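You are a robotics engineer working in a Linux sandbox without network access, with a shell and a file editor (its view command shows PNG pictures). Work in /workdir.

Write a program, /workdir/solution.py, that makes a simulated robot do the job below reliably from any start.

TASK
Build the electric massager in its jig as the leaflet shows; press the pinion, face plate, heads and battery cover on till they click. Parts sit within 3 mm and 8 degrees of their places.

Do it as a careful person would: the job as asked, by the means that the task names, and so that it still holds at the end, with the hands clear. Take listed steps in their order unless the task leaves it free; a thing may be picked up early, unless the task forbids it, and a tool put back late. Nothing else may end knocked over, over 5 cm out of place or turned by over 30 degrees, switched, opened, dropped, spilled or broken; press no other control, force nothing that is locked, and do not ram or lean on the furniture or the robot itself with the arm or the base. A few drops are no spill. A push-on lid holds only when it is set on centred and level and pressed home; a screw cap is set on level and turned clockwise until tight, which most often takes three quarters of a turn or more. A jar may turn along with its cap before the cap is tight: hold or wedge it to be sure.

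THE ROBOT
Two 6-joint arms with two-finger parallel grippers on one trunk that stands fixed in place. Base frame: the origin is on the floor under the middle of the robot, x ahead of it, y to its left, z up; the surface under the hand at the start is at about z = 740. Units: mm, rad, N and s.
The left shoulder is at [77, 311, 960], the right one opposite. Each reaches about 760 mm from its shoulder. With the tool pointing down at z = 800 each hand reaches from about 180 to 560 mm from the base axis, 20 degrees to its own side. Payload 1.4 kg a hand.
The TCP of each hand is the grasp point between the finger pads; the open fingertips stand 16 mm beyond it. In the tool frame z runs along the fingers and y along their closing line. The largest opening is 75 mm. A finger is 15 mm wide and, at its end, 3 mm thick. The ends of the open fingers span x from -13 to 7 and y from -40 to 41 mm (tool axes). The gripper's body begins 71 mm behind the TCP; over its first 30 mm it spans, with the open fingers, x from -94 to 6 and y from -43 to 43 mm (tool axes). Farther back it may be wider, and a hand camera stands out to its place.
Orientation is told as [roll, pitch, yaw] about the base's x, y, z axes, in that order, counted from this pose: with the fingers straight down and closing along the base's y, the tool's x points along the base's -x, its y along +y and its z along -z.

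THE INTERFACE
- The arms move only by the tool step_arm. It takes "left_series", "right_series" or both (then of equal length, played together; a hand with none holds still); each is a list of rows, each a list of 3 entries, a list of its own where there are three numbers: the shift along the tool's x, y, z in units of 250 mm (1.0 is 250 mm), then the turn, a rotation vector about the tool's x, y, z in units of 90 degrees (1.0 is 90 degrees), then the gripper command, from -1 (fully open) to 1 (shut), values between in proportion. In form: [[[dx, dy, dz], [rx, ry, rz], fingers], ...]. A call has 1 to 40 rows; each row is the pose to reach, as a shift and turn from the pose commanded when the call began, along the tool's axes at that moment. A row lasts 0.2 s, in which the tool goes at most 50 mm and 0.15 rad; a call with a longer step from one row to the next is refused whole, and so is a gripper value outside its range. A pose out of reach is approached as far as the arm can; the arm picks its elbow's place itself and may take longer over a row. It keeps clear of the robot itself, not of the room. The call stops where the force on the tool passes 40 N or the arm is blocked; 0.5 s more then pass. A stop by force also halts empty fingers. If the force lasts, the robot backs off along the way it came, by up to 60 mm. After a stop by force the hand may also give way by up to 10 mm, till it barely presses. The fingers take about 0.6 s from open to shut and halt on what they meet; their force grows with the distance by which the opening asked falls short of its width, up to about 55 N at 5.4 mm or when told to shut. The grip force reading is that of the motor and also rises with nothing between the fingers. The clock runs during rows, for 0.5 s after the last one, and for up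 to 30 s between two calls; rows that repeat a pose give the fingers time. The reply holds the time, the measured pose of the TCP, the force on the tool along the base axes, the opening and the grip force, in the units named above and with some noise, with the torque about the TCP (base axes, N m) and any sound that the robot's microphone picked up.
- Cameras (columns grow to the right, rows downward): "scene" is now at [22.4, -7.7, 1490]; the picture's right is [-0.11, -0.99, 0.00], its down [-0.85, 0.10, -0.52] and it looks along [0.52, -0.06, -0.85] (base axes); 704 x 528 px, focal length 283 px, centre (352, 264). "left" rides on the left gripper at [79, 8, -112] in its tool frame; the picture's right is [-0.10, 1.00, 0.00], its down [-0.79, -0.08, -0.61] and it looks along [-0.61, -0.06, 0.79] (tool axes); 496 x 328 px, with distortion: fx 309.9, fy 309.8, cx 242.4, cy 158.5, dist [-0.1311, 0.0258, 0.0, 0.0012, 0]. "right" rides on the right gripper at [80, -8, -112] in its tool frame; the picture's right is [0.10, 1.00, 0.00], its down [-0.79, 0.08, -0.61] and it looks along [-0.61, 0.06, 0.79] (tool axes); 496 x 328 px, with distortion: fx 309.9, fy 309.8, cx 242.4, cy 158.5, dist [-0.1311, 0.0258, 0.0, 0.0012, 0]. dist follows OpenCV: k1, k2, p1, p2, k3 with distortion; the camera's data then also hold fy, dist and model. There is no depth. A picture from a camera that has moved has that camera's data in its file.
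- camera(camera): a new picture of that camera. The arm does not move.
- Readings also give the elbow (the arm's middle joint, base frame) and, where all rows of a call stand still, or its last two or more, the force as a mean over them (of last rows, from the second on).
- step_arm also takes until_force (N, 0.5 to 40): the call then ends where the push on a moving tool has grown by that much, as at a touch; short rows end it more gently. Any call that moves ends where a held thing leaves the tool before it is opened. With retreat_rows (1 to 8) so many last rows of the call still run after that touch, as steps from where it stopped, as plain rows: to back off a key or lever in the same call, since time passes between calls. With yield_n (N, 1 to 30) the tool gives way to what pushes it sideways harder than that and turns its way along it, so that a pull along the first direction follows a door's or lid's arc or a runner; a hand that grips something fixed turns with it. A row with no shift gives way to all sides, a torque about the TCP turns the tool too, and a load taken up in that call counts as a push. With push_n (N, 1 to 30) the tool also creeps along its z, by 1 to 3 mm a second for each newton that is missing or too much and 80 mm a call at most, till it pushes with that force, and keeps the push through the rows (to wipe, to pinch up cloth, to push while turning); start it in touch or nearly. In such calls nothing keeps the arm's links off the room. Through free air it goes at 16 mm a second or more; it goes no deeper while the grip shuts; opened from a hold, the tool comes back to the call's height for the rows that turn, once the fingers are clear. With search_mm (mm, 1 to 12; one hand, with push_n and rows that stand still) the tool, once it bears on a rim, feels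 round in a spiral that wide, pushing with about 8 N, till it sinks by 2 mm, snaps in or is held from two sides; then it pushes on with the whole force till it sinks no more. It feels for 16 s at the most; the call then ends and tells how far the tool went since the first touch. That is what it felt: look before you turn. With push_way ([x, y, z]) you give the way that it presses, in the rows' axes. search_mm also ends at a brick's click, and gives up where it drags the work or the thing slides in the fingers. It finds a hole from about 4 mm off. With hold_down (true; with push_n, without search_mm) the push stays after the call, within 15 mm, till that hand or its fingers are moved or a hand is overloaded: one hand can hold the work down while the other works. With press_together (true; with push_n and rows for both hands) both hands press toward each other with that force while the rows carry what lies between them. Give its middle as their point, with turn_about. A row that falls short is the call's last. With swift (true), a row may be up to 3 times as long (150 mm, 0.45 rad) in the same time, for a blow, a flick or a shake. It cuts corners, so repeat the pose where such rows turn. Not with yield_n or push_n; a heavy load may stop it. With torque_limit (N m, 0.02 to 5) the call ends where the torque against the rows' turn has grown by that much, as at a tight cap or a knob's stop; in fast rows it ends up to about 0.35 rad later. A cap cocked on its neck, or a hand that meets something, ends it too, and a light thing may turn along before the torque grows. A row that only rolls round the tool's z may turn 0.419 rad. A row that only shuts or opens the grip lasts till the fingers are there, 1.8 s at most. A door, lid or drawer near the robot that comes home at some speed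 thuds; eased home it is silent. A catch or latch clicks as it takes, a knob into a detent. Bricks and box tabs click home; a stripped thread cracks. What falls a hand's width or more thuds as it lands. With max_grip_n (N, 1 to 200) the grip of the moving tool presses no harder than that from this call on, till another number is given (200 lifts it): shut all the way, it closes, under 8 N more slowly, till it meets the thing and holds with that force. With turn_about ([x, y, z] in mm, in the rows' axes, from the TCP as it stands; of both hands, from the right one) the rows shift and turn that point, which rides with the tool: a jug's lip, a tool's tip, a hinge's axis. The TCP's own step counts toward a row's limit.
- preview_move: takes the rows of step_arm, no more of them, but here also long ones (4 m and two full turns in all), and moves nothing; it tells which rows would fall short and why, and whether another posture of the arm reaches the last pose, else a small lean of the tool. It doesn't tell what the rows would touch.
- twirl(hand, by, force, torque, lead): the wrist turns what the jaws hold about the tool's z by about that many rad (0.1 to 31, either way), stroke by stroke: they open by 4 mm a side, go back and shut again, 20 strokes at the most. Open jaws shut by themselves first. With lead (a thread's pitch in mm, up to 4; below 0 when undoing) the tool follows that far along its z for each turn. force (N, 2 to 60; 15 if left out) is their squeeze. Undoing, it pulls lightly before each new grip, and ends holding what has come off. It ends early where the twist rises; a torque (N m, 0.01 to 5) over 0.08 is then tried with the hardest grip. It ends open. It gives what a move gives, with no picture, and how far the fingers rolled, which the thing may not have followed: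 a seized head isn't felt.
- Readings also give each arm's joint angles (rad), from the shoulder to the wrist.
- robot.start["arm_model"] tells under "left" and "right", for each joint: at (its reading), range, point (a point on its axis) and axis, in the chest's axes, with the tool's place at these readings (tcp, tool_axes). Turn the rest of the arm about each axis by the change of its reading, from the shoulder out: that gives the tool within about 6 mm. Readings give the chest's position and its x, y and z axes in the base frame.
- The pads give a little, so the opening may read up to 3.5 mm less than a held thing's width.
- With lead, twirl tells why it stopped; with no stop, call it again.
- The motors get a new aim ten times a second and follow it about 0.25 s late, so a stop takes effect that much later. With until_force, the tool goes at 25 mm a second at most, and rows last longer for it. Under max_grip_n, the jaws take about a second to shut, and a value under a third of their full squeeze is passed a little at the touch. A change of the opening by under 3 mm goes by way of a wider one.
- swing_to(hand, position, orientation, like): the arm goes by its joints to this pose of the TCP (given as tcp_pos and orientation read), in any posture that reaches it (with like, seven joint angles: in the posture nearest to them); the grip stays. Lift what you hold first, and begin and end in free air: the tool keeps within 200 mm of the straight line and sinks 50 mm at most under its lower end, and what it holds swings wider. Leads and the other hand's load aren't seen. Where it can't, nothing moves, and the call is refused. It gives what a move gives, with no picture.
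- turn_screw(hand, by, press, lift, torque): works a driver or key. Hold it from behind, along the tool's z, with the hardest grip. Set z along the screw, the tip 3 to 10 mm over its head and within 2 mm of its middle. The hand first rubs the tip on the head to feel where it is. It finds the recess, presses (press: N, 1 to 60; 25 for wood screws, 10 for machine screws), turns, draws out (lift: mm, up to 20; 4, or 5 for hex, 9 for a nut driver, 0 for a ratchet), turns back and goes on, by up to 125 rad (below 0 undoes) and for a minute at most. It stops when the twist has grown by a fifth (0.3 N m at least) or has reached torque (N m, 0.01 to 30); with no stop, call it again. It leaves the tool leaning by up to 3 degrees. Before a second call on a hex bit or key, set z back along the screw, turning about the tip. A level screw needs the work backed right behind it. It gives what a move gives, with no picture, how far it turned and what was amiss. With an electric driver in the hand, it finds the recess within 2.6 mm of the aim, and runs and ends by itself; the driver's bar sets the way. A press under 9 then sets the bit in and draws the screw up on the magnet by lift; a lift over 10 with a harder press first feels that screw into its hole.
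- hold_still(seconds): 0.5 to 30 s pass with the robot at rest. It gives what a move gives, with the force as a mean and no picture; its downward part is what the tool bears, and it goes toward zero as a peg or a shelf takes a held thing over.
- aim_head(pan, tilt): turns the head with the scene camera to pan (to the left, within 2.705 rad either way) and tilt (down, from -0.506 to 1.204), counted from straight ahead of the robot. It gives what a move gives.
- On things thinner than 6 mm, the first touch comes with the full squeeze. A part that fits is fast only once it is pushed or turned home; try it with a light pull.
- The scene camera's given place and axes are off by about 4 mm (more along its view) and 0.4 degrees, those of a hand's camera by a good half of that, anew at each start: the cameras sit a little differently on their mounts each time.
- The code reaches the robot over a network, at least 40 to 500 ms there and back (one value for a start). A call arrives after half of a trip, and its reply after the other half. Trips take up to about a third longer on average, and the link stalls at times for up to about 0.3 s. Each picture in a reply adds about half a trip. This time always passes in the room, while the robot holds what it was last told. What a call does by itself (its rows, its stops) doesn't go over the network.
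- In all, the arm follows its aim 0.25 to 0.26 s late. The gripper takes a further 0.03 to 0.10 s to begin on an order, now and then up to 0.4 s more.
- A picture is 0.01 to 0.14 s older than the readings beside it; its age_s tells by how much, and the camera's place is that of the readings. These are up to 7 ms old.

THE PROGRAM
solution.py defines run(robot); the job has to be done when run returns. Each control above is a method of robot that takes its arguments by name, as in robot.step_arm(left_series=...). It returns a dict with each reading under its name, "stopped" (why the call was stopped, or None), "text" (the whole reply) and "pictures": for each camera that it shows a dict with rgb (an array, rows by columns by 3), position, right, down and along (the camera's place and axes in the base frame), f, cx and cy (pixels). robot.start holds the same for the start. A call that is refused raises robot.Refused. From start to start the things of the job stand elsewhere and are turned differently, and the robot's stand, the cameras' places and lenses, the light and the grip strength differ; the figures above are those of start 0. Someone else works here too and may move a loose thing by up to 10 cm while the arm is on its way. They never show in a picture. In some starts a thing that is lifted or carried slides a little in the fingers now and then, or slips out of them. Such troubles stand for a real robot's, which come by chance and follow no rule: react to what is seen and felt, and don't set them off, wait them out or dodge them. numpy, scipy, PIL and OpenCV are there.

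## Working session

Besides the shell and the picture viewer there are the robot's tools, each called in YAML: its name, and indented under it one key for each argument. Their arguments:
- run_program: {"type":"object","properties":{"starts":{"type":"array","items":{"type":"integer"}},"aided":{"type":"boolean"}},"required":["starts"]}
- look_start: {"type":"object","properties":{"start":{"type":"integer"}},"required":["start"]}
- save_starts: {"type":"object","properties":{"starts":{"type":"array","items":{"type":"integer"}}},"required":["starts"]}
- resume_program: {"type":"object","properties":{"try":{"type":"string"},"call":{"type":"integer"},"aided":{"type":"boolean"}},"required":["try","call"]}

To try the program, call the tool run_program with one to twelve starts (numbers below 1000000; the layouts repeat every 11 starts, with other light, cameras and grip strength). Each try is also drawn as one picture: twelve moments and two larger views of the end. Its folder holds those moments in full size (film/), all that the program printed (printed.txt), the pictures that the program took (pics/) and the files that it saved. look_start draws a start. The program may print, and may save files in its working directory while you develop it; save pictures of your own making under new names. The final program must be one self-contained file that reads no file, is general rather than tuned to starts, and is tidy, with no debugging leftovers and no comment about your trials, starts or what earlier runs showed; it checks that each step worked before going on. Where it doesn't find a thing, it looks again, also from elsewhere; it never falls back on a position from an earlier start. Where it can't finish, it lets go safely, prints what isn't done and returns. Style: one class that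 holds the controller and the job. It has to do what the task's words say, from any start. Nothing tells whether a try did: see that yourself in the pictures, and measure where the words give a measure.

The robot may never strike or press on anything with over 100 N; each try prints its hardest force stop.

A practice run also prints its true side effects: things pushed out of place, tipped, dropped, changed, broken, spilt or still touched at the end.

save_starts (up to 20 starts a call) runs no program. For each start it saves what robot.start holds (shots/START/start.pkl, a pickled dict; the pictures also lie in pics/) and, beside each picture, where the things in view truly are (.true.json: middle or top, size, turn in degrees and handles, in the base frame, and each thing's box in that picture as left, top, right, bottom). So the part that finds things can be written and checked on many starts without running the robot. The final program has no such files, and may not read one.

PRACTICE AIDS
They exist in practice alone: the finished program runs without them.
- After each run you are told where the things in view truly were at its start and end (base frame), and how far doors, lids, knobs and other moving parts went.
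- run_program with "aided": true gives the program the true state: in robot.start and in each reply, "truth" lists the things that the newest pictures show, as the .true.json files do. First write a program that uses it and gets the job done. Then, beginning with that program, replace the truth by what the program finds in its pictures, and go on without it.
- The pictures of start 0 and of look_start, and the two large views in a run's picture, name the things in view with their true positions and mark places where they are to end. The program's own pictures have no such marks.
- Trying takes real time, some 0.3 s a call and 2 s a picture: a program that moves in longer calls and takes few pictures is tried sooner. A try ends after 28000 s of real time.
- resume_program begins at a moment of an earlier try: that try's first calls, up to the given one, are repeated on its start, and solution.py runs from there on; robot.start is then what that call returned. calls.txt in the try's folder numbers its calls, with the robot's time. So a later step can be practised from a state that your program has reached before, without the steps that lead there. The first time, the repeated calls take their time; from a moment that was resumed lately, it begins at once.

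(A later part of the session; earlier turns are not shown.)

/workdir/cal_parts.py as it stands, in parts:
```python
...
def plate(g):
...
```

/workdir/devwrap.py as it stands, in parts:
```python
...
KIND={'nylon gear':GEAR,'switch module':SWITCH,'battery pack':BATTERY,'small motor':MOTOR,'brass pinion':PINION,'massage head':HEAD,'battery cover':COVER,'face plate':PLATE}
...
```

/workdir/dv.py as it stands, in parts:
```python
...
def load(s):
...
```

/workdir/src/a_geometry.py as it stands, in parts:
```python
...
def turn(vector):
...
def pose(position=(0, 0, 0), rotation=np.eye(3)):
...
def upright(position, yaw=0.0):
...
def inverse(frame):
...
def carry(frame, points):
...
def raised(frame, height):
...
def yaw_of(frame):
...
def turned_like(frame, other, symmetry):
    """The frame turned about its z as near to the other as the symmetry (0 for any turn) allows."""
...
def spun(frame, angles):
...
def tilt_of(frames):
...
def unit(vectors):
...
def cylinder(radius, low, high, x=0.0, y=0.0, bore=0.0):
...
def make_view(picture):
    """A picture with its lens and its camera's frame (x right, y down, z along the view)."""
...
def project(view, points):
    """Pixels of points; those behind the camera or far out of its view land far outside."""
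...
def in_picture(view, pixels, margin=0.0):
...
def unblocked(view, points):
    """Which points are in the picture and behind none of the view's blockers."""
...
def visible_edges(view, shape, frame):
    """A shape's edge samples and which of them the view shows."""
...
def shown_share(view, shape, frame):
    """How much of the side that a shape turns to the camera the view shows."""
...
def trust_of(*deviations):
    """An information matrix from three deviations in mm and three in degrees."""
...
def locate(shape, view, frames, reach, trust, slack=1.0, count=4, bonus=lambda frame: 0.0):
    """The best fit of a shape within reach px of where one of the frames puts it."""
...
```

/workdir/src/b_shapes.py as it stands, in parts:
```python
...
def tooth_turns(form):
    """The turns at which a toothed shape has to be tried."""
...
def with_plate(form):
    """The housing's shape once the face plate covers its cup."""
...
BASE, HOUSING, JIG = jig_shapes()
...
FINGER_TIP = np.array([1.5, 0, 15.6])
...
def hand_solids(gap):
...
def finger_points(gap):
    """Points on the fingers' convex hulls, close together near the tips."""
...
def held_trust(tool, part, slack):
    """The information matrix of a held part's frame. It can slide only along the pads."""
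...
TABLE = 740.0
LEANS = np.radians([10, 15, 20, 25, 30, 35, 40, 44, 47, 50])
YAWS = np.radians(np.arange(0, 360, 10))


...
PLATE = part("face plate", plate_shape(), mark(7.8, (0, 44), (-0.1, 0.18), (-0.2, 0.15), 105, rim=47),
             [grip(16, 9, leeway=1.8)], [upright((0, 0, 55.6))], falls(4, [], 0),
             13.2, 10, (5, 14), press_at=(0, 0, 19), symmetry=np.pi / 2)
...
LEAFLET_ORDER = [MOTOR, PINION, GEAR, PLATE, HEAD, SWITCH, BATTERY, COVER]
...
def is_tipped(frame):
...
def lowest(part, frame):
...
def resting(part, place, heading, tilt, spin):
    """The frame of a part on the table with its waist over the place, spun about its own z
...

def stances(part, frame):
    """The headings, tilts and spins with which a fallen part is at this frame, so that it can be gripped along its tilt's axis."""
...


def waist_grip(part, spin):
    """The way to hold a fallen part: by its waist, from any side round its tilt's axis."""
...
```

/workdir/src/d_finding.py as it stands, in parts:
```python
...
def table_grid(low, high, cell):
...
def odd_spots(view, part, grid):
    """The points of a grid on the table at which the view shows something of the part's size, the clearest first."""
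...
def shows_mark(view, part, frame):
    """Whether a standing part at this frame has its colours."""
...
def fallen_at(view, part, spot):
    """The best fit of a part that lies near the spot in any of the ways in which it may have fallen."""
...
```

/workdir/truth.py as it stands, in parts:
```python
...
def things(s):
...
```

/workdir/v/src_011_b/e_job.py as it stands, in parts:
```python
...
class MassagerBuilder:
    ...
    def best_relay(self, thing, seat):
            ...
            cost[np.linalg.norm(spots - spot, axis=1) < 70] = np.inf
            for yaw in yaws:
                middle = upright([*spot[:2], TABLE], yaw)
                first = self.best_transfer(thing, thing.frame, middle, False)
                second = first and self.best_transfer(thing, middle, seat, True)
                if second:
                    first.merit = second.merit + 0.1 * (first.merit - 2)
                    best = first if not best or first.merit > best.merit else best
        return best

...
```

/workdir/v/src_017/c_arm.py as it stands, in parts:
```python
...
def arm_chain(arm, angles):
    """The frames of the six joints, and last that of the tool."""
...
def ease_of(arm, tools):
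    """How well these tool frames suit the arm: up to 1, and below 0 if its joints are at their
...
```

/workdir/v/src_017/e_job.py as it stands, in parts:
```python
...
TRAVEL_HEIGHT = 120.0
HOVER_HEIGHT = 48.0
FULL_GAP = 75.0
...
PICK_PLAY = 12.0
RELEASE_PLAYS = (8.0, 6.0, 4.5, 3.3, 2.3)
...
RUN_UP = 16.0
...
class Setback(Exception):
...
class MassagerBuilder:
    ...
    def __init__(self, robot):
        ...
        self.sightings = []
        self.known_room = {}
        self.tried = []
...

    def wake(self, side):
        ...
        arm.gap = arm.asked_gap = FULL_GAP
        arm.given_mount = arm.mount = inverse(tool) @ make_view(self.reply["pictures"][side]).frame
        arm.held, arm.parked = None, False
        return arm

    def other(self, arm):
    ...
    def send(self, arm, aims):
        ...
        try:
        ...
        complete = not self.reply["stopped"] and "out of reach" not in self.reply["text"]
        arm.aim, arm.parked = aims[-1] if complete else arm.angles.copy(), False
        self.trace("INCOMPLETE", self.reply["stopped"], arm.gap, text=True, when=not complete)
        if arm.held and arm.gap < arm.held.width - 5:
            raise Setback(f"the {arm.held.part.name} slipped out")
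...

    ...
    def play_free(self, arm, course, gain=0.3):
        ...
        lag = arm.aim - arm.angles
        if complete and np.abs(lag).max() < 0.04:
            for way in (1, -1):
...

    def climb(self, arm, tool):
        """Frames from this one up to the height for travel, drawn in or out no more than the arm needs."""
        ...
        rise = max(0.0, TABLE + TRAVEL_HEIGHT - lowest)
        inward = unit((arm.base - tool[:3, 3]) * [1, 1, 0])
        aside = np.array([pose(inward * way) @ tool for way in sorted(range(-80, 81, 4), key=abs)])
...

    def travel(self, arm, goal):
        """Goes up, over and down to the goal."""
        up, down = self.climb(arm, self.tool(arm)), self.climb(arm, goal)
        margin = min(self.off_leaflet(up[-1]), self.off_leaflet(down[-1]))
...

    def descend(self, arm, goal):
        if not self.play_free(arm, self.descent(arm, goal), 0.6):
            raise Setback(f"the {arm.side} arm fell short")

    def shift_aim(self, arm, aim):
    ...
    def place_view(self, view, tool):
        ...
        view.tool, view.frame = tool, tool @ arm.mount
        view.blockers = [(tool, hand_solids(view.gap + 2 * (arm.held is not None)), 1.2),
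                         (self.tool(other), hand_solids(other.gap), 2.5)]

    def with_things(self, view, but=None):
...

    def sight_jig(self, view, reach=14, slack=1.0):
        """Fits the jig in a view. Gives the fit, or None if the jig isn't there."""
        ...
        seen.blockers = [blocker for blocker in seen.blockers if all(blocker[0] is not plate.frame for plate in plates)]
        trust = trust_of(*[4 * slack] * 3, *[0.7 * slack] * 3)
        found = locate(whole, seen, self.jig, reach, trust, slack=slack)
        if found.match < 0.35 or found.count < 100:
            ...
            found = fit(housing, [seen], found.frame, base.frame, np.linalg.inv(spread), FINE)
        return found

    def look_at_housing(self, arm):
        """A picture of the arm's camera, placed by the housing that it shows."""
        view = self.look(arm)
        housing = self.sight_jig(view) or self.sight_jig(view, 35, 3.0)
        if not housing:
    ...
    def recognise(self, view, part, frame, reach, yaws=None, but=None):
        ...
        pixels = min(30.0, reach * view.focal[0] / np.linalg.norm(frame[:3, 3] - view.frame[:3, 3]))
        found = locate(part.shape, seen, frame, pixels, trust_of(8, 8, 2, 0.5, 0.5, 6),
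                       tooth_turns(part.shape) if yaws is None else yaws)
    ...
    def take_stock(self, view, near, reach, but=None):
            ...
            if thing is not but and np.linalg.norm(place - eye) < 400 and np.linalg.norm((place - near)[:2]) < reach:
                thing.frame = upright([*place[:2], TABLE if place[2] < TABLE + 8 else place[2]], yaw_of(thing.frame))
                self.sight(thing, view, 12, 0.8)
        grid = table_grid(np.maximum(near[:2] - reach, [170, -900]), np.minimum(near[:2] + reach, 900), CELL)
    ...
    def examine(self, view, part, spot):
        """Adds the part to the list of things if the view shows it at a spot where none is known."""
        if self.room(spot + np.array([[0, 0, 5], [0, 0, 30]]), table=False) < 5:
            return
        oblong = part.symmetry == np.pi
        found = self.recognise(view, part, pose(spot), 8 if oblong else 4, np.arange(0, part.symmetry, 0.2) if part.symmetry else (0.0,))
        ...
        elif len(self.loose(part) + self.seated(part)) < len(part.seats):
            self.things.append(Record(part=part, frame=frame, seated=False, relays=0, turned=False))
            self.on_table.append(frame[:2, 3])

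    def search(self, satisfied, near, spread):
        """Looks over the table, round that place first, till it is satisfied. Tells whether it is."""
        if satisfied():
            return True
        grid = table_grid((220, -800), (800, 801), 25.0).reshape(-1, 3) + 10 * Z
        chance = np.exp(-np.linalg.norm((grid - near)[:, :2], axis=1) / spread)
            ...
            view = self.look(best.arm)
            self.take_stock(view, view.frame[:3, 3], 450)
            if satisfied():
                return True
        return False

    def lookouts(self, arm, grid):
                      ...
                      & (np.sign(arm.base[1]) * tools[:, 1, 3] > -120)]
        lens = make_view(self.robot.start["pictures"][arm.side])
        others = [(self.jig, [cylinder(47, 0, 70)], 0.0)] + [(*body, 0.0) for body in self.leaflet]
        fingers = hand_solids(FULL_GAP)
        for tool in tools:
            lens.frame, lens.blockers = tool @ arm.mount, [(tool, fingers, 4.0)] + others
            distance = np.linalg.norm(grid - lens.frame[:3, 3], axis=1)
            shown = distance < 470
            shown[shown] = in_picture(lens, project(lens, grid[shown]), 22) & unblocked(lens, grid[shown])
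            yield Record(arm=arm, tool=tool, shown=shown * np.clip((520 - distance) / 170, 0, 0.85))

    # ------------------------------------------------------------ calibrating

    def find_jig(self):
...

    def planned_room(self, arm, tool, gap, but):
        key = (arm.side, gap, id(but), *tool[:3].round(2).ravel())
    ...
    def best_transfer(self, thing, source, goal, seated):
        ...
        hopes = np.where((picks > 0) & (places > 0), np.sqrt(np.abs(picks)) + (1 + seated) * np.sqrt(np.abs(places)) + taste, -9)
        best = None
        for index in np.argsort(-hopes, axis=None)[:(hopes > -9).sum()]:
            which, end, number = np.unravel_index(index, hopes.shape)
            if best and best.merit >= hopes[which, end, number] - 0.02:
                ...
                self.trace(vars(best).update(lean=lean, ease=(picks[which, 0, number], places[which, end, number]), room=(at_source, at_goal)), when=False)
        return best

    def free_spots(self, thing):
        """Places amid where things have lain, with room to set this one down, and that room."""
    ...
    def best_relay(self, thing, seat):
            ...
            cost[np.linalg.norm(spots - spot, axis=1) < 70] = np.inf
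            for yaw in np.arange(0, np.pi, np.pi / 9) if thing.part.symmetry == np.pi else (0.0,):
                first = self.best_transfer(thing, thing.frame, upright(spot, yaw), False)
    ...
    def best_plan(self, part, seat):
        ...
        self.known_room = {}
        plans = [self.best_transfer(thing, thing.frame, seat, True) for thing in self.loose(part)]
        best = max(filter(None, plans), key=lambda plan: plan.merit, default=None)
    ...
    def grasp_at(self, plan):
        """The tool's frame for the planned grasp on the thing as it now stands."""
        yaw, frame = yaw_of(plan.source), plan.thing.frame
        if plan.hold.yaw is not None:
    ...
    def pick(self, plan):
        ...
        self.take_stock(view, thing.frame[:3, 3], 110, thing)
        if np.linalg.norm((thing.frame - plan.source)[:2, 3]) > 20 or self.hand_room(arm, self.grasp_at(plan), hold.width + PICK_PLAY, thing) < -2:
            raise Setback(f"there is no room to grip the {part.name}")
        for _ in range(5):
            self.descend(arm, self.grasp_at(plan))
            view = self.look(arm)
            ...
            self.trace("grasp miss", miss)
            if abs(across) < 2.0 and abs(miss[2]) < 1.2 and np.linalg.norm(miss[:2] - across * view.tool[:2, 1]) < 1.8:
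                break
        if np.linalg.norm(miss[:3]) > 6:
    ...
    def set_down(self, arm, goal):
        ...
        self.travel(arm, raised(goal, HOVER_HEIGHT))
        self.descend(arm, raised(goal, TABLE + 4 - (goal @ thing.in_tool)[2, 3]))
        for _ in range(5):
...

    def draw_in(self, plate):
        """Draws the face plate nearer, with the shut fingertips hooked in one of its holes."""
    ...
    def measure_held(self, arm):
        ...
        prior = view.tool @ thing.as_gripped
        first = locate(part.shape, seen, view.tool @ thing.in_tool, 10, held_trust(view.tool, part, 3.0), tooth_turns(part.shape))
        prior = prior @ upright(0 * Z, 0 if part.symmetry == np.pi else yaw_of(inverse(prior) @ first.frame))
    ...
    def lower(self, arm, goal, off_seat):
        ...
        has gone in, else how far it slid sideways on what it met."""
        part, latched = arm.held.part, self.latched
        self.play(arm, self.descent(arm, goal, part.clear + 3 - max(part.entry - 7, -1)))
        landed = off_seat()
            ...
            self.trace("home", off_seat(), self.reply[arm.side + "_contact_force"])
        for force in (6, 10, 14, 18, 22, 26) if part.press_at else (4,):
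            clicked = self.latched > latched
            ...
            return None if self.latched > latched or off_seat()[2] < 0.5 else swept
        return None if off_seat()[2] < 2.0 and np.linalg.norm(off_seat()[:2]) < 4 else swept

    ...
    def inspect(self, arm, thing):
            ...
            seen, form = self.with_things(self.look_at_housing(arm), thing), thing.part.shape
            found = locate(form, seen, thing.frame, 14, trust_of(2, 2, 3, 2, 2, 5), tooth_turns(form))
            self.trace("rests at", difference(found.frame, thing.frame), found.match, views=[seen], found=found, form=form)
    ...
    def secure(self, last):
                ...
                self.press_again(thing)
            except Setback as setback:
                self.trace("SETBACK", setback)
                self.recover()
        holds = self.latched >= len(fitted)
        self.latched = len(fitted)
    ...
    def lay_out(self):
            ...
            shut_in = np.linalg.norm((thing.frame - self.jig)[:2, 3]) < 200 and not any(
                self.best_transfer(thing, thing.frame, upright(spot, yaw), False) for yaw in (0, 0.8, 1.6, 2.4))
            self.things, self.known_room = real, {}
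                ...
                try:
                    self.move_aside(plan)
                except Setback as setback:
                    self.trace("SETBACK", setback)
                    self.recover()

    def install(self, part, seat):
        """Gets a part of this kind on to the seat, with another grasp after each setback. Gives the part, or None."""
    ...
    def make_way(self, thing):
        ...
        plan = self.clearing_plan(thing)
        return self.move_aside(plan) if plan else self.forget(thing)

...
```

```bash
cd /workdir && cp src/e_job.py v/e_job_pre7.py && python3 - <<'EOF'
import re
p='src/e_job.py';s=open(p).read()
def rep(a,b,n=1):
    global s
    assert s.count(a)==n,(a,s.count(a))
    s=s.replace(a,b)
def between(a,b,new):
    global s
    i=s.index(a);j=s.index(b,i);s=s[:i]+new+s[j:]
rep('''LEANS = np.radians([10, 15, 20, 25, 30, 35, 40, 44, 47, 50])
YAWS = np.radians(np.arange(0, 360, 10))
''','')
rep('''        arm.given_mount = arm.mount = inverse(tool) @ make_view(self.reply["pictures"][side]).frame
        arm.held, arm.parked = None, False
''','''        arm.first_view = make_view(self.reply["pictures"][side])
        arm.given_mount = arm.mount = inverse(tool) @ arm.first_view.frame
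        arm.held, arm.parked, arm.aim_known = None, False, False
''')
rep('''        arm.aim, arm.parked = aims[-1] if complete else arm.angles.copy(), False
''','''        arm.aim, arm.parked = aims[-1] if complete else arm.angles.copy(), False
        arm.aim_known &= complete
''')
rep('''        if complete and np.abs(lag).max() < 0.04:''','''        if arm.aim_known and np.abs(lag).max() < 0.04:''')
between('    def climb(self, arm, tool):','        inward = unit(','''    def underside(self, arm, tool):
        """The height of the lowest point of the fingers and of what they hold, with the tool at this frame."""
        fingers = carry(tool, finger_points(0))[:, 2].min()
        return fingers if arm.held is None else min(fingers, lowest(arm.held.part, tool @ arm.held.in_tool))

    def climb(self, arm, tool):
        """Frames from this one up to the height for travel, drawn in or out no more than the arm needs."""
        rise = max(0.0, TABLE + TRAVEL_HEIGHT - self.underside(arm, tool))
''')
rep('''    def travel(self, arm, goal):
        """Goes up, over and down to the goal."""
''','''    def renew_aim(self, arm):
        """Rows count from the pose last commanded, which a stop leaves unknown. A swing in free air names it afresh."""
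        self.follow(arm, self.climb(arm, self.tool(arm)))
        tool = arm_chain(arm, arm.aim)[-1]
        orientation = Rotation.from_matrix(tool[:3, :3] @ TOOL_AT_REST).as_euler("xyz")
        self.trace("SYNC before", arm.side, (arm.aim - arm.angles).tolist() and ((arm.aim - arm.angles) * 1000).tolist())
        with contextlib.suppress(self.robot.Refused):
            self.note_reply(self.robot.swing_to(hand=arm.side, position=tool[:3, 3].tolist(), orientation=orientation.tolist(),
                                                like=list(self.reply[arm.side + "_joint angles"])))
            arm.aim_known = True
        self.trace("SYNC after", arm.aim_known, ((arm.aim - arm.angles) * 1000).tolist(), text=True)

    def travel(self, arm, goal):
        """Goes up, over and down to the goal."""
        if not arm.aim_known:
            self.renew_aim(arm)
''')
rep('''    def descend(self, arm, goal):
''','''    def descend(self, arm, goal):
        if not arm.aim_known:
            self.travel(arm, raised(goal, RUN_UP))
''')
# seeing
rep('''        view.blockers = [(tool, hand_solids(view.gap + 2 * (arm.held is not None)), 1.2),
                         (self.tool(other), hand_solids(other.gap), 2.5)]
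''','''        view.blockers = [(tool, hand_solids(round(view.gap) + 2 * (arm.held is not None)), 1.2),
                         (self.tool(other), hand_solids(round(other.gap)), 2.5)]

    def imagined_view(self, arm, tool, gap, blockers):
        """What the arm's camera could see from this frame of the tool."""
        return Record(**{**vars(arm.first_view), "frame": tool @ arm.mount, "blockers": [(tool, hand_solids(gap), 4.0)] + blockers})
''')
between('    def sight_jig(self','        trust = trust_of(*[4','''    def jig_in(self, view):
        """The view with all that may hide the jig, and the shapes that the jig and its housing now have."""
        plates, seen = self.seated(PLATE), self.with_things(view, JIG)
        seen.blockers = [blocker for blocker in seen.blockers if all(blocker[0] is not plate.frame for plate in plates)]
        return seen, *(with_plate(form) if plates else form for form in (JIG, HOUSING))

    def sight_jig(self, view, reach=14, slack=1.0):
        """Fits the jig in a view. Gives the fit, or None if the jig isn't there."""
        seen, whole, housing = self.jig_in(view)
''')
rep('locate(whole, seen, self.jig, reach, trust, slack=slack)','locate(whole, seen, [self.jig], reach, trust, slack)')
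between('        found = locate(part.shape, seen, frame, pixels','        return found\n','''        tilting = 3 if is_tipped(frame) else 0.5
        found = locate(part.shape, seen, spun(frame, tooth_turns(part.shape) if yaws is None else yaws), pixels,
                       trust_of(8, 8, 2, tilting, tilting, 6))
        found.marked = is_tipped(frame) or shows_mark(seen, part, found.frame)
''')
rep('''                thing.frame = upright([*place[:2], TABLE if place[2] < TABLE + 8 else place[2]], yaw_of(thing.frame))
''','''                if lowest(thing.part, thing.frame) < TABLE + 8:
                    thing.frame = settled(thing.part, thing.frame)
''')
rep('''            self.things.append(Record(part=part, frame=frame, seated=False, relays=0, turned=False))
            self.on_table.append(frame[:2, 3])

    def search(self, satisfied, near, spread):
        """Looks over the table, round that place first, till it is satisfied. Tells whether it is."""
        if satisfied():
            return True
''','''            self.add_thing(part, frame)
            self.on_table.append(frame[:2, 3])

    def add_thing(self, part, frame):
        self.things.append(Record(part=part, frame=frame, seated=False, relays=0, turned=False))

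    def look_for_fallen(self, view, part):
        """Adds the part to the list of things if the view shows it fallen over where none is known."""
        seen, eye = self.with_things(view), view.frame[:3, 3]
        spots = odd_spots(seen, part, table_grid(np.maximum(eye[:2] - 330, [170, -900]), eye[:2] + 330, CELL))
        spots = [spot for spot in spots if np.linalg.norm(spot - eye) < 380 and self.is_vacant(spot)]
        fits = [fallen_at(seen, part, spot) for spot in spots[:4] if len(part.fallen.tilts)]
        self.trace("odd", [spot[:2] for spot in spots[:4]], [found.match for found in fits], [np.degrees(tilt_of(found.frame)) for found in fits])
        for found in sorted(fits, key=lambda found: -found.match):
            if found.match > 0.45 and shown_share(seen, part.shape, found.frame) > 0.6:
                self.trace("FALLEN", part.name, found.frame[:3, 3], found.frame[:3, 2], views=[seen], found=found, form=part.shape)
                return self.add_thing(part, settled(part, found.frame))

    def is_vacant(self, spot):
        return self.room(spot + np.array([[0, 0, 5], [0, 0, 30]]), table=False) >= 5

    def search(self, satisfied, near, spread, dropped=None):
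        """Looks over the table, round that place first, till it is satisfied. Tells whether it is.
        A part of the dropped kind may lie in any way."""
        if satisfied():
            return True
''')
rep('''        if self.room(spot + np.array([[0, 0, 5], [0, 0, 30]]), table=False) < 5:
            return
''','''        if not self.is_vacant(spot):
            return
''')
rep('''            self.take_stock(view, view.frame[:3, 3], 450)
            if satisfied():
''','''            self.take_stock(view, view.frame[:3, 3], 450)
            if dropped and not satisfied():
                self.look_for_fallen(view, dropped)
            if satisfied():
''')
between('        lens = make_view(self.robot.start','\n    # ------------------------------------------------------------ calibrating','''        others = [(self.jig, [cylinder(47, 0, 70)], 0.0)] + [(*body, 0.0) for body in self.leaflet]
        for tool in tools:
            view = self.imagined_view(arm, tool, FULL_GAP, others)
            distance = np.linalg.norm(grid - view.frame[:3, 3], axis=1)
            shown = distance < 470
            shown[shown] = in_picture(view, project(view, grid[shown]), 22) & unblocked(view, grid[shown])
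            yield Record(arm=arm, tool=tool, shown=shown * np.clip((520 - distance) / 170, 0, 0.85))
''')
# planning
between('    def planned_room(self','    def free_spots(self','''    def housing_shown(self, arm, tool, gap, thing):
        """How many samples of the housing's edges the camera sees while the tool hovers over this frame."""
        hover = raised(tool, thing.part.clear + 3)
        held = pose(carry(hover, FINGER_TIP)), [cylinder(thing.part.radius, -thing.part.height / 2, thing.part.height / 2)], 0.0
        seen, _, housing = self.jig_in(self.imagined_view(arm, hover, gap, [held]))
        return visible_edges(seen, housing, self.jig)[1].sum()

    def recalled(self, measure, arm, tool, gap, thing):
        """What the measure gives for the hand at this frame, worked out once for each plan."""
        key = (measure.__name__, arm.side, gap, id(thing), *tool[:3].round(2).ravel())
        if key not in self.measured:
            self.measured[key] = measure(arm, tool, gap, thing)
        return self.measured[key]

    def reach_ease(self, arm, tools):
        """How well the arm gets to these frames from above."""
        return np.minimum(ease_of(arm, tools), 3 * ease_of(arm, raised(tools, HOVER_HEIGHT)) + 0.5)

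    def appeal(self, arm, tools, weight):
        """How good it is for the arm to take or leave a part at these frames of the tool."""
        lean, ease = np.pi - tilt_of(tools), self.reach_ease(arm, tools)
        result = weight * np.sqrt(ease.clip(0)) - 0.3 * np.abs(lean - 0.4) - 4 * np.maximum(lean - 0.55, 0) ** 2
        for tool in self.tried:
            result -= 0.3 * (np.linalg.norm((tools - tool)[..., :3, :] * [100, 100, 100, 0.5], axis=(-2, -1)) < 40)
        return np.where((ease > 0) & (lean < 0.98), result, -np.inf)

    def best_transfer(self, thing, source, goals, holds, seated=False):
        """The best way to take a thing with one of the holds from the source to one of the goals, or None."""
        grasps = np.vstack([hold.frames for hold in holds])
        owners = [hold for hold in holds for _ in hold.frames]
        costs = np.concatenate([hold.costs + seated * hold.risk for hold in holds])
        costs = costs + 3 * (tilt_of(goals) - tilt_of(goals).min())[:, None] - (not seated)
        hopes = np.array([self.appeal(arm, source @ grasps, 1) + self.appeal(arm, goals[:, None] @ grasps, 1 + seated) - costs
                          for arm in self.arms])
        best = None
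        for index in np.argsort(-hopes, axis=None)[:np.isfinite(hopes).sum()]:
            which, end, number = np.unravel_index(index, hopes.shape)
            arm, hold, grasp, merit = self.arms[which], owners[number], grasps[number], hopes[which, end, number]
            if best and best.merit >= merit - 0.02:
                break
            at_goal = self.recalled(self.hand_room, arm, raised(goals[end] @ grasp, 1), hold.width + RELEASE_PLAYS[-1], thing)
            at_source = at_goal > 0.5 and self.recalled(self.hand_room, arm, source @ grasp, hold.width + PICK_PLAY, thing)
            merit -= 0.3 * (max(0, 4 - at_goal) + max(0, 3 - at_source))
            if at_source > 0 and seated:
                merit -= max(0, 1.5 - self.recalled(self.housing_shown, arm, goals[end] @ grasp, hold.width, thing) / 100)
            if at_source > 0 and (best is None or merit > best.merit):
                best = Record(arm=arm, thing=thing, seated=seated, hold=hold, grasp=grasp, source=source, goal=goals[end], merit=merit)
                self.trace(vars(best).update(lean=np.pi - tilt_of(np.array([source, goals[end]]) @ grasp), room=(at_source, at_goal), shown=seated and self.housing_shown(arm, goals[end] @ grasp, hold.width, thing)), when=False)
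        return best

    def best_move(self, thing, source, goal, seated=False):
        """The best way to take a thing from the source to the goal, or to a frame as good as that; or None."""
        part = thing.part
        if is_tipped(source):
            return self.best_transfer(thing, source, goal[None], [waist_grip(part, spin) for _, spin in stances(part, source)])
        source = upright(source[:3, 3], yaw_of(source) if part.symmetry else 0.0)
        goal = upright(goal[:3, 3], yaw_of(goal) if part.symmetry else 0.0)
        return self.best_transfer(thing, source, spun(goal, np.arange(0, 6.2, part.symmetry or YAWS[1])), part.grips, seated)

    def best_turn(self, thing, source):
        """The best way to stand a fallen thing up, or to lay it on its side if it is upside down; or None."""
        part, plans = thing.part, []
        place, side = carry(source, Z * part.fallen.waist), part.fallen.tilts[0]
        for tilt, spin in stances(part, source):
            tilts = np.linspace(0, part.fallen.rights_itself, 6) if tilt < side + 0.5 else side + np.radians([0, 6, 12])
            goals = np.array([resting(part, place, heading, tilt, spin) for heading in YAWS[::2] for tilt in tilts])
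            plans.append(self.best_transfer(thing, source, goals, [waist_grip(part, spin)]))
        return max(filter(None, plans), key=lambda plan: plan.merit, default=None)

    def best_step(self, thing, source, seat):
        return self.best_turn(thing, source) if is_tipped(source) else self.best_move(thing, source, seat, True)

''')
between('            for yaw in np.arange(0, np.pi, np.pi / 9) if thing.part.symmetry','        return best\n','''            for yaw in yaws:
                middle = settled(thing.part, upright(spot, yaw) @ pose(-thing.frame[:3, 3]) @ thing.frame)
                first = self.best_move(thing, thing.frame, middle)
                second = first and self.best_step(thing, middle, seat)
                if second:
                    first.merit = second.merit + 0.1 * (first.merit - 3)
                    best = first if not best or first.merit > best.merit else best
''')
rep('''        best = None
        for tried in range(12):
''','''        yaws = YAWS[::3] if is_tipped(thing.frame) else YAWS[:18:2] if thing.part.symmetry == np.pi else (0.0,)
        best = None
        for tried in range(12):
''')
s=s.replace('self.known_room','self.measured')
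rep('plans = [self.best_transfer(thing, thing.frame, seat, True) for thing in self.loose(part)]','plans = [self.best_step(thing, thing.frame, seat) for thing in self.loose(part)]')
rep('self.best_transfer(thing, thing.frame, upright(spot, yaw), False) for yaw','self.best_move(thing, thing.frame, upright(spot, yaw)) for yaw')
# picking
between('        yaw, frame = yaw_of(plan.source), plan.thing.frame','        view = self.look(arm)\n        self.keep_in_sight(thing, view, 14)','''        frame, middle = turned_like(plan.thing.frame, plan.source, plan.thing.part.symmetry), Z * plan.hold.low
        moved = upright(carry(frame, middle), yaw_of(frame @ inverse(plan.source))) @ pose(-carry(plan.source, middle))
        return moved @ plan.source @ plan.grasp

    def pick(self, plan):
        arm, hold, thing, part = plan.arm, plan.hold, plan.thing, plan.thing.part
        self.trace("PLAN", part.name, plan.seated, arm.side, hold.width, np.degrees(plan.lean), plan.shown, plan.room, plan.merit, plan.source[:2, 3], plan.goal[:2, 3], np.degrees(tilt_of(np.array([plan.source, plan.goal]))))
        hover = max(TABLE + HOVER_HEIGHT, carry(thing.frame, part.outline)[:, 2].max() + 9)
        self.go(arm, raised(self.grasp_at(plan), hover - self.underside(arm, self.grasp_at(plan))), hold.width + PICK_PLAY)
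''')
rep('''        if np.linalg.norm((thing.frame - plan.source)[:2, 3]) > 20 or self.hand_room(arm, self.grasp_at(plan), hold.width + PICK_PLAY, thing) < -2:
            raise Setback(f"there is no room to grip the {part.name}")
        for _ in range(5):
''','''        if (np.linalg.norm((thing.frame - plan.source)[:2, 3]) > 20
                or self.hand_room(arm, self.grasp_at(plan), hold.width + PICK_PLAY, thing) < -2):
            raise Setback(f"there is no room to grip the {part.name}")
        for allowance in (1.0, 1.3, 1.6, 1.9, 2.2):
''')
rep('''            if abs(across) < 2.0 and abs(miss[2]) < 1.2 and np.linalg.norm(miss[:2] - across * view.tool[:2, 1]) < 1.8:
''','''            along = np.linalg.norm(miss[:2] - across * view.tool[:2, 1])
            if max(abs(across) / 2, abs(miss[2]) / hold.leeway, along / (1.4 * hold.leeway)) < allowance:
''')
between('        self.descend(arm, raised(goal, TABLE + 4 - (goal','    def draw_in(self','''        self.descend(arm, raised(goal, TABLE + 4 - self.underside(arm, goal)))
        for _ in range(5):
            before = self.tool(arm)[2, 3]
            self.sink(arm, 5)
            if before - self.tool(arm)[2, 3] < 2 and self.underside(arm, self.tool(arm)) < TABLE + 4:
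                break
        thing.frame = settled(thing.part, self.tool(arm) @ thing.in_tool)
        self.trace("set down", (self.tool(arm) @ thing.in_tool)[:3, 3], self.underside(arm, self.tool(arm)), self.reply[arm.side + "_contact_force"])
        self.let_go(arm, thing.width + PICK_PLAY)
        self.keep_in_sight(thing, self.look(arm), 10)

''')
rep('''locate(part.shape, seen, view.tool @ thing.in_tool, 10, held_trust(view.tool, part, 3.0), tooth_turns(part.shape))''','''locate(part.shape, seen, spun(view.tool @ thing.in_tool, tooth_turns(part.shape)), 10, held_trust(view.tool, part, 3.0))''')
rep('''locate(form, seen, thing.frame, 14, trust_of(2, 2, 3, 2, 2, 5), tooth_turns(form))''','''locate(form, seen, spun(thing.frame, tooth_turns(form)), 14, trust_of(2, 2, 3, 2, 2, 5))''')
rep('''        part, latched = arm.held.part, self.latched
        self.play(arm, self.descent(''','''        if not arm.aim_known:
            self.travel(arm, raised(goal, RUN_UP))
        part, latched = arm.held.part, self.latched
        self.play(arm, self.descent(''')
between('        for force in (6, 10, 14, 18, 22, 26) if part.press_at else (4,):','        return None if off_seat()[2] < 2.0','''        below, most = part.press
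        for force in range(min(6, most), most + 1, 4):
            if off_seat()[2] < below:
                self.press(arm, force)
                self.trace("pressed", off_seat(), self.reply[arm.side + "_contact_force"], force)
            if self.latched > latched:
                break
        if part.press_at:
            return None if self.latched > latched else swept
''')
rep('''                try:
                    self.move_aside(plan)
''','''                try:
                    self.carry_out(plan)
''')
between('    def install(self, part, seat):','            except Setback as setback:\n                self.trace("SETBACK", setback)\n                self.recover()\n            for thing in self.seated(part)','''    def carry_out(self, plan, seat=None):
        """Takes a thing to its seat or to another place on the table, and notes how far it got."""
        self.tried.append(plan.source @ plan.grasp)
        self.pick(plan)
        self.tried[-1] = plan.goal @ plan.grasp
        if plan.seated:
            self.insert(plan, seat)
            self.release(plan.arm)
            if not plan.thing.part.press_at:
                self.inspect(plan.arm, plan.thing)
        else:
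            plan.thing.relays += 1
            self.set_down(plan.arm, plan.goal @ plan.grasp)

    def install(self, part, seat):
        """Gets a part of this kind on to the seat, with another grasp after each setback. Gives the part, or None."""
        self.tried = []
        for _ in range(14):
            try:
                if not self.search(lambda: self.loose(part), self.last_seen, 90, part):
                    return None
                plan = self.best_plan(part, seat)
                if plan:
                    self.carry_out(plan, seat)
                else:
                    self.make_way(self.loose(part)[0])
''')
rep('return self.move_aside(plan) if plan else self.forget(thing)','return self.carry_out(plan) if plan else self.forget(thing)')
open(p,'w').write(s)

p='src/b_shapes.py';s=open(p).read()
between('def stances(part, frame):','def waist_grip','''def settled(part, frame):
    """The frame at which a part comes to rest if it is let go on the table at this one."""
    tilt, fallen = tilt_of(frame), part.fallen
    rest = min(fallen.tilts if tilt > fallen.rights_itself + 0.15 else (), key=lambda rest: abs(rest - tilt), default=0.0)
    rotation = turn(unit(np.cross(Z, frame[:3, 2])) * (rest - tilt)) @ frame[:3, :3]
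    frame = pose(carry(frame, Z * fallen.waist) - fallen.waist * rotation[:, 2], rotation)
    return raised(frame, TABLE - (lowest(part, frame) if rest else frame[2, 3]))


def stances(part, frame):
    """The tilts and spins with which a fallen part is at this frame and can be gripped along its tilt's axis."""
    spins = np.arange(0, 6.2, np.pi / 2 if part.symmetry else np.pi / 6)
    if not part.symmetry and tilt_of(frame) < 2.6:
        spins = np.array([np.arctan2(frame[2, 1], -frame[2, 0])])
    for spin, tilted in zip(spins, spun(frame, -spins)):
        tilt = np.arctan2(-tilted[2, 0], tilted[2, 2]) % (2 * np.pi)
        if abs(tilted[2, 1]) < 0.3 and tilt < np.pi + 0.3:
            yield tilt, spin


''')
open(p,'w').write(s)
EOF
cat > tplan.py <<'EOF'
from devwrap import *
LF=pickle.load(open('v/leaflets.pkl','rb'))
def setup(s):
    b=MassagerBuilder(Record(start=pickle.load(open(f'shots/{s}/start.pkl','rb'))))
    b.jig=pose([T.JIG[s][0],T.JIG[s][1]+28,740]);b.leaflet=LF[[k for k in LF if k%11==s][0]]
    b.things=[Record(part=KIND[t['name']],frame=upright([*t['centre'][:2],740],np.radians(t['yaw'])),seated=False,relays=0) for t in T.things(s) if t['name'] in KIND]
    b.on_table=[b.jig[:2,3]]+[t.frame[:2,3] for t in b.things]
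    return b
def desc(p):
    if p is None: return 'NONE'
    g=p.goal@p.grasp
    return f"{p.thing.part.name[-5:]}{'' if p.seated else '>'+str(p.goal[:2,3].astype(int))} {p.arm.side[0]} w{p.hold.width} L{np.degrees(p.lean[0]):.0f} y{np.degrees(np.arctan2(-g[0,1],g[1,1])):.0f} r{p.room[0]:.0f}/{p.room[1]:.0f} s{int(p.shown)} m{p.merit:.1f}"
if __name__=='__main__':
  for s in map(int,sys.argv[1:]):
    b=setup(s);t0=time.time();out=[]
    def sd(p): out.append(desc(p));p.thing.frame=p.goal;p.thing.relays+=1
    b.carry_out=sd;b.lay_out();out.append('|')
    for part in LEAFLET_ORDER:
        for seat in part.seats:
            for k in range(3):
                if not b.loose(part): break
                p=b.best_plan(part,b.jig@seat)
                if not p: out.append(part.name+' NONE');t=b.loose(part)[0];t.frame=b.jig@seat;t.seated=True;break
                if p.seated: out.append(desc(p));p.thing.frame=b.jig@seat;p.thing.seated=True;break
                sd(p)
    print('==',s,'; '.join(out),round(time.time()-t0,1))
EOF
export OMP_NUM_THREADS=1; (python3 tplan.py 0 1 2 3 4 > v/tp_a.txt 2>&1 &) ; python3 tplan.py 5 6 7 8 9 10 > v/tp_b.txt 2>&1; sleep 5; cat v/tp_a.txt v/tp_b.txt
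```

```text
== 0 |; motor l w24 L30 y-40 r15/2 s493 m2.3; inion l w12 L30 y-40 r10/5 s529 m2.9; gear l w12 L30 y-0 r15/5 s518 m2.9; gear r w12 L30 y30 r15/5 s411 m2.9; gear l w12 L25 y10 r15/5 s496 m3.0; gear l w12 L25 y-20 r15/5 s426 m3.0; plate r w16 L30 y40 r11/5 s181 m2.9; head r w26 L35 y30 r5/5 s163 m2.8; head r w26 L35 y-0 r5/3 s336 m2.4; head r w26 L35 y-10 r5/5 s431 m2.7; witch>[370   0] l w16 L25 y-46 r9/10 s0 m2.4; witch r w16 L25 y-0 r9/2 s310 m2.4; ttery>[370   0] l w18 L25 y-87 r13/14 s0 m2.6; ttery r w42 L35 y90 r13/7 s138 m2.6; cover r w56 L30 y90 r15/9 s90 m2.1 5.3
== 1 |; motor r w24 L30 y40 r15/2 s461 m2.3; inion r w12 L44 y-10 r3/5 s567 m2.1; gear l w12 L30 y-0 r15/5 s514 m2.9; gear r w12 L30 y30 r15/5 s416 m2.9; gear l w12 L25 y10 r15/5 s496 m3.0; gear l w12 L40 y-10 r11/5 s450 m2.4; plate r w16 L40 y30 r11/4 s231 m2.5; head l w26 L35 y10 r5/5 s308 m2.8; head l w26 L35 y-70 r5/5 s226 m2.6; head r w26 L35 y-10 r5/5 s430 m2.7; head r w26 L35 y50 r5/4 s328 m2.8; witch r w16 L25 y-0 r9/2 s273 m2.4; ttery>[410 -20] l w42 L30 y28 r13/14 s0 m2.5; ttery r w42 L35 y90 r13/7 s128 m2.5; cover r w56 L30 y90 r15/9 s91 m2.1 9.3
== 2 |; motor l w24 L30 y-40 r15/2 s491 m2.3; inion l w12 L44 y-30 r5/5 s502 m2.3; gear l w12 L30 y-0 r15/5 s513 m2.9; gear l w12 L35 y-0 r15/5 s474 m2.8; gear l w12 L25 y-0 r15/5 s485 m3.0; gear>[490 280] l w12 L47 y-0 r14/14 s0 m2.8; gear l w12 L25 y-20 r15/5 s426 m3.0; plate>[410 120] r w16 L40 y104 r8/8 s0 m2.9; plate l w16 L30 y-40 r11/5 s207 m2.9; head l w26 L35 y10 r5/5 s307 m2.8; head l w26 L35 y0 r5/3 s367 m2.4; head l w26 L25 y-20 r5/5 s399 m2.9; head r w26 L47 y40 r3/5 s361 m2.1; ttery>[390   0] r w18 L25 y45 r13/14 s0 m1.3; ttery l w18 L35 y-0 r13/2 s330 m1.3; cover r w54 L44 y-0 r15/2 s291 m1.5 13.7
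== 3 |; motor l w24 L35 y-40 r15/2 s492 m2.2; inion l w12 L35 y-30 r10/5 s535 m2.7; gear l w12 L40 y-40 r15/5 s499 m2.6; gear r w12 L40 y30 r9/5 s414 m2.6; gear l w12 L30 y-30 r15/5 s461 m2.9; gear l w12 L35 y-20 r15/5 s436 m2.8; face plate NONE; head r w26 L44 y30 r5/5 s203 m2.3; head r w26 L44 y0 r5/3 s409 m1.9; head l w26 L35 y-40 r5/5 s360 m2.8; head r w26 L35 y40 r5/4 s368 m2.8; witch>[410 -20] l w42 L44 y16 r9/10 s0 m2.2; witch r w16 L30 y-0 r9/2 s272 m2.3; ttery>[410 -20] l w18 L25 y-63 r13/14 s0 m1.2; ttery r w18 L35 y-0 r13/2 s291 m1.2; cover r w54 L30 y-0 r15/1 s184 m1.8 21.3
== 4 |; motor>[410  40] l w24 L44 y20 r15/15 s0 m2.2; motor r w24 L20 y-90 r15/2 s356 m2.3; inion r w12 L25 y-70 r7/5 s449 m2.9; gear r w12 L25 y90 r15/5 s360 m3.0; gear r w12 L25 y-90 r15/5 s339 m3.0; gear r w12 L30 y30 r15/5 s396 m2.9; gear r w12 L30 y40 r15/5 s401 m2.9; plate r w16 L25 y-50 r11/5 s181 m3.0; head r w26 L25 y10 r5/5 s252 m2.9; head r w26 L25 y-60 r5/5 s263 m2.9; head r w26 L25 y-30 r5/5 s399 m2.9; head r w26 L35 y40 r5/4 s365 m2.8; witch>[ 430 -540] r w42 L44 y25 r4/10 s0 m2.3; witch r w16 L25 y-0 r9/2 s275 m2.4; ttery r w42 L20 y90 r13/6 s123 m2.7; cover>[ 430 -540] r w56 L35 y-98 r15/4 s0 m2.3; cover r w56 L15 y90 r15/9 s89 m2.3 16.5
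== 5 |; motor l w24 L35 y-40 r15/2 s490 m2.2; inion l w12 L35 y-40 r10/5 s517 m2.8; gear r w12 L30 y30 r15/5 s282 m2.9; gear l w12 L40 y-50 r15/5 s387 m2.6; gear l w12 L30 y-0 r15/5 s488 m2.9; gear l w12 L35 y-40 r15/5 s366 m2.8; plate r w16 L25 y50 r11/5 s152 m3.0; head r w26 L30 y20 r5/5 s184 m2.9; head r w26 L30 y-0 r5/2 s316 m2.4; head r w26 L30 y-10 r5/4 s421 m2.9; head r w26 L35 y40 r4/4 s354 m2.8; witch>[370   0] l w16 L25 y-123 r9/10 s0 m2.4; witch r w16 L25 y-0 r9/2 s273 m2.4; ttery r w42 L40 y90 r13/7 s129 m2.3; cover r w56 L25 y90 r15/9 s92 m2.3 12.5
== 6 ttery>[ 490 -280] r w18 L35 y30 r2/14 s0 m2.8; |; motor l w24 L35 y-40 r15/2 s492 m2.2; inion l w12 L40 y-40 r10/5 s496 m2.6; gear r w12 L30 y20 r15/5 s327 m2.9; gear l w12 L40 y-50 r12/5 s383 m2.6; gear l w12 L30 y-0 r15/5 s489 m2.9; gear l w12 L44 y-30 r14/5 s421 m2.1; plate r w16 L25 y40 r11/5 s179 m3.0; head r w26 L30 y30 r5/5 s154 m2.9; head r w26 L30 y-0 r5/2 s323 m2.4; head r w26 L30 y-10 r5/4 s421 m2.9; head r w26 L35 y40 r3/4 s356 m2.7; witch>[390   0] l w16 L25 y-61 r9/10 s0 m2.4; witch r w16 L25 y-0 r9/2 s273 m2.4; ttery r w42 L30 y90 r13/6 s127 m2.7; cover r w56 L25 y90 r15/9 s92 m2.3 7.9
== 7 |; motor r w24 L20 y-0 r15/2 s522 m2.3; inion l w12 L40 y-40 r4/5 s495 m2.6; gear r w12 L25 y40 r15/5 s269 m3.0; gear r w12 L30 y40 r15/5 s388 m2.9; gear l w12 L35 y-20 r15/5 s476 m2.8; gear l w12 L40 y-60 r15/5 s306 m2.6; plate r w16 L25 y50 r11/5 s153 m3.0; head r w26 L25 y20 r5/5 s178 m2.9; head r w26 L25 y-0 r5/2 s315 m2.4; head r w26 L25 y-30 r5/5 s398 m2.9; head r w26 L35 y40 r5/4 s355 m2.8; witch r w16 L35 y-0 r3/2 s272 m2.2; ttery r w42 L25 y90 r12/6 s123 m2.7; cover r w56 L25 y90 r15/9 s92 m2.4 10.5
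== 8 |; motor l w24 L25 y-0 r15/2 s519 m2.3; inion l w12 L25 y-10 r7/5 s567 m2.9; gear l w12 L25 y-0 r15/5 s512 m3.0; gear l w12 L30 y-0 r15/5 s466 m2.9; gear l w12 L25 y20 r13/5 s501 m3.0; gear l w12 L40 y-40 r9/5 s369 m2.6; plate r w16 L35 y40 r11/5 s185 m2.8; head l w26 L25 y-0 r5/4 s347 m2.9; head r w26 L40 y0 r5/3 s362 m2.0; head>[370   0] r w26 L44 y20 r5/6 s0 m2.9; head l w26 L25 y-30 r5/5 s394 m2.9; head r w26 L40 y10 r5/4 s448 m2.4; witch l w16 L35 y-0 r9/2 s274 m2.2; ttery>[370  20] l w18 L25 y3 r13/14 s0 m2.2; ttery r w42 L40 y90 r10/7 s131 m2.3; cover r w56 L40 y90 r15/9 s90 m1.9 17.5
== 9 |; motor l w24 L20 y-0 r15/2 s517 m2.3; inion l w12 L25 y-70 r10/5 s434 m2.9; gear l w12 L25 y-30 r15/5 s549 m3.0; gear l w12 L25 y-10 r15/5 s450 m3.0; gear l w12 L25 y-60 r15/5 s307 m3.0; gear l w12 L25 y40 r15/5 s441 m3.0; plate r w16 L35 y40 r11/5 s187 m2.8; head l w26 L25 y40 r5/5 s153 m2.9; head l w26 L25 y-60 r5/5 s238 m2.9; head l w26 L25 y-30 r4/5 s394 m2.9; head r w26 L35 y40 r5/4 s363 m2.8; witch l w16 L25 y-0 r9/2 s277 m2.4; ttery>[490 380] l w18 L25 y89 r13/14 s0 m2.2; ttery l w42 L25 y-90 r13/6 s72 m2.2; cover r w56 L30 y90 r15/9 s88 m2.2 7.9
== 10 |; motor l w24 L20 y-0 r15/2 s516 m2.3; inion l w12 L25 y-80 r10/5 s395 m2.9; gear l w12 L25 y-0 r15/5 s517 m3.0; gear l w12 L25 y30 r15/5 s411 m3.0; gear l w12 L25 y10 r15/5 s496 m3.0; gear l w12 L40 y20 r15/5 s460 m2.5; plate l w16 L30 y-40 r11/5 s208 m2.9; head l w26 L25 y20 r5/5 s247 m2.9; head l w26 L25 y-60 r5/5 s237 m2.9; head l w26 L25 y-20 r5/5 s402 m2.9; head r w26 L35 y50 r5/4 s327 m2.8; witch l w16 L25 y-0 r9/2 s277 m2.4; ttery l w42 L25 y-90 r3/6 s74 m2.2; cover r w56 L30 y90 r15/9 s88 m2.2 5.5
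```

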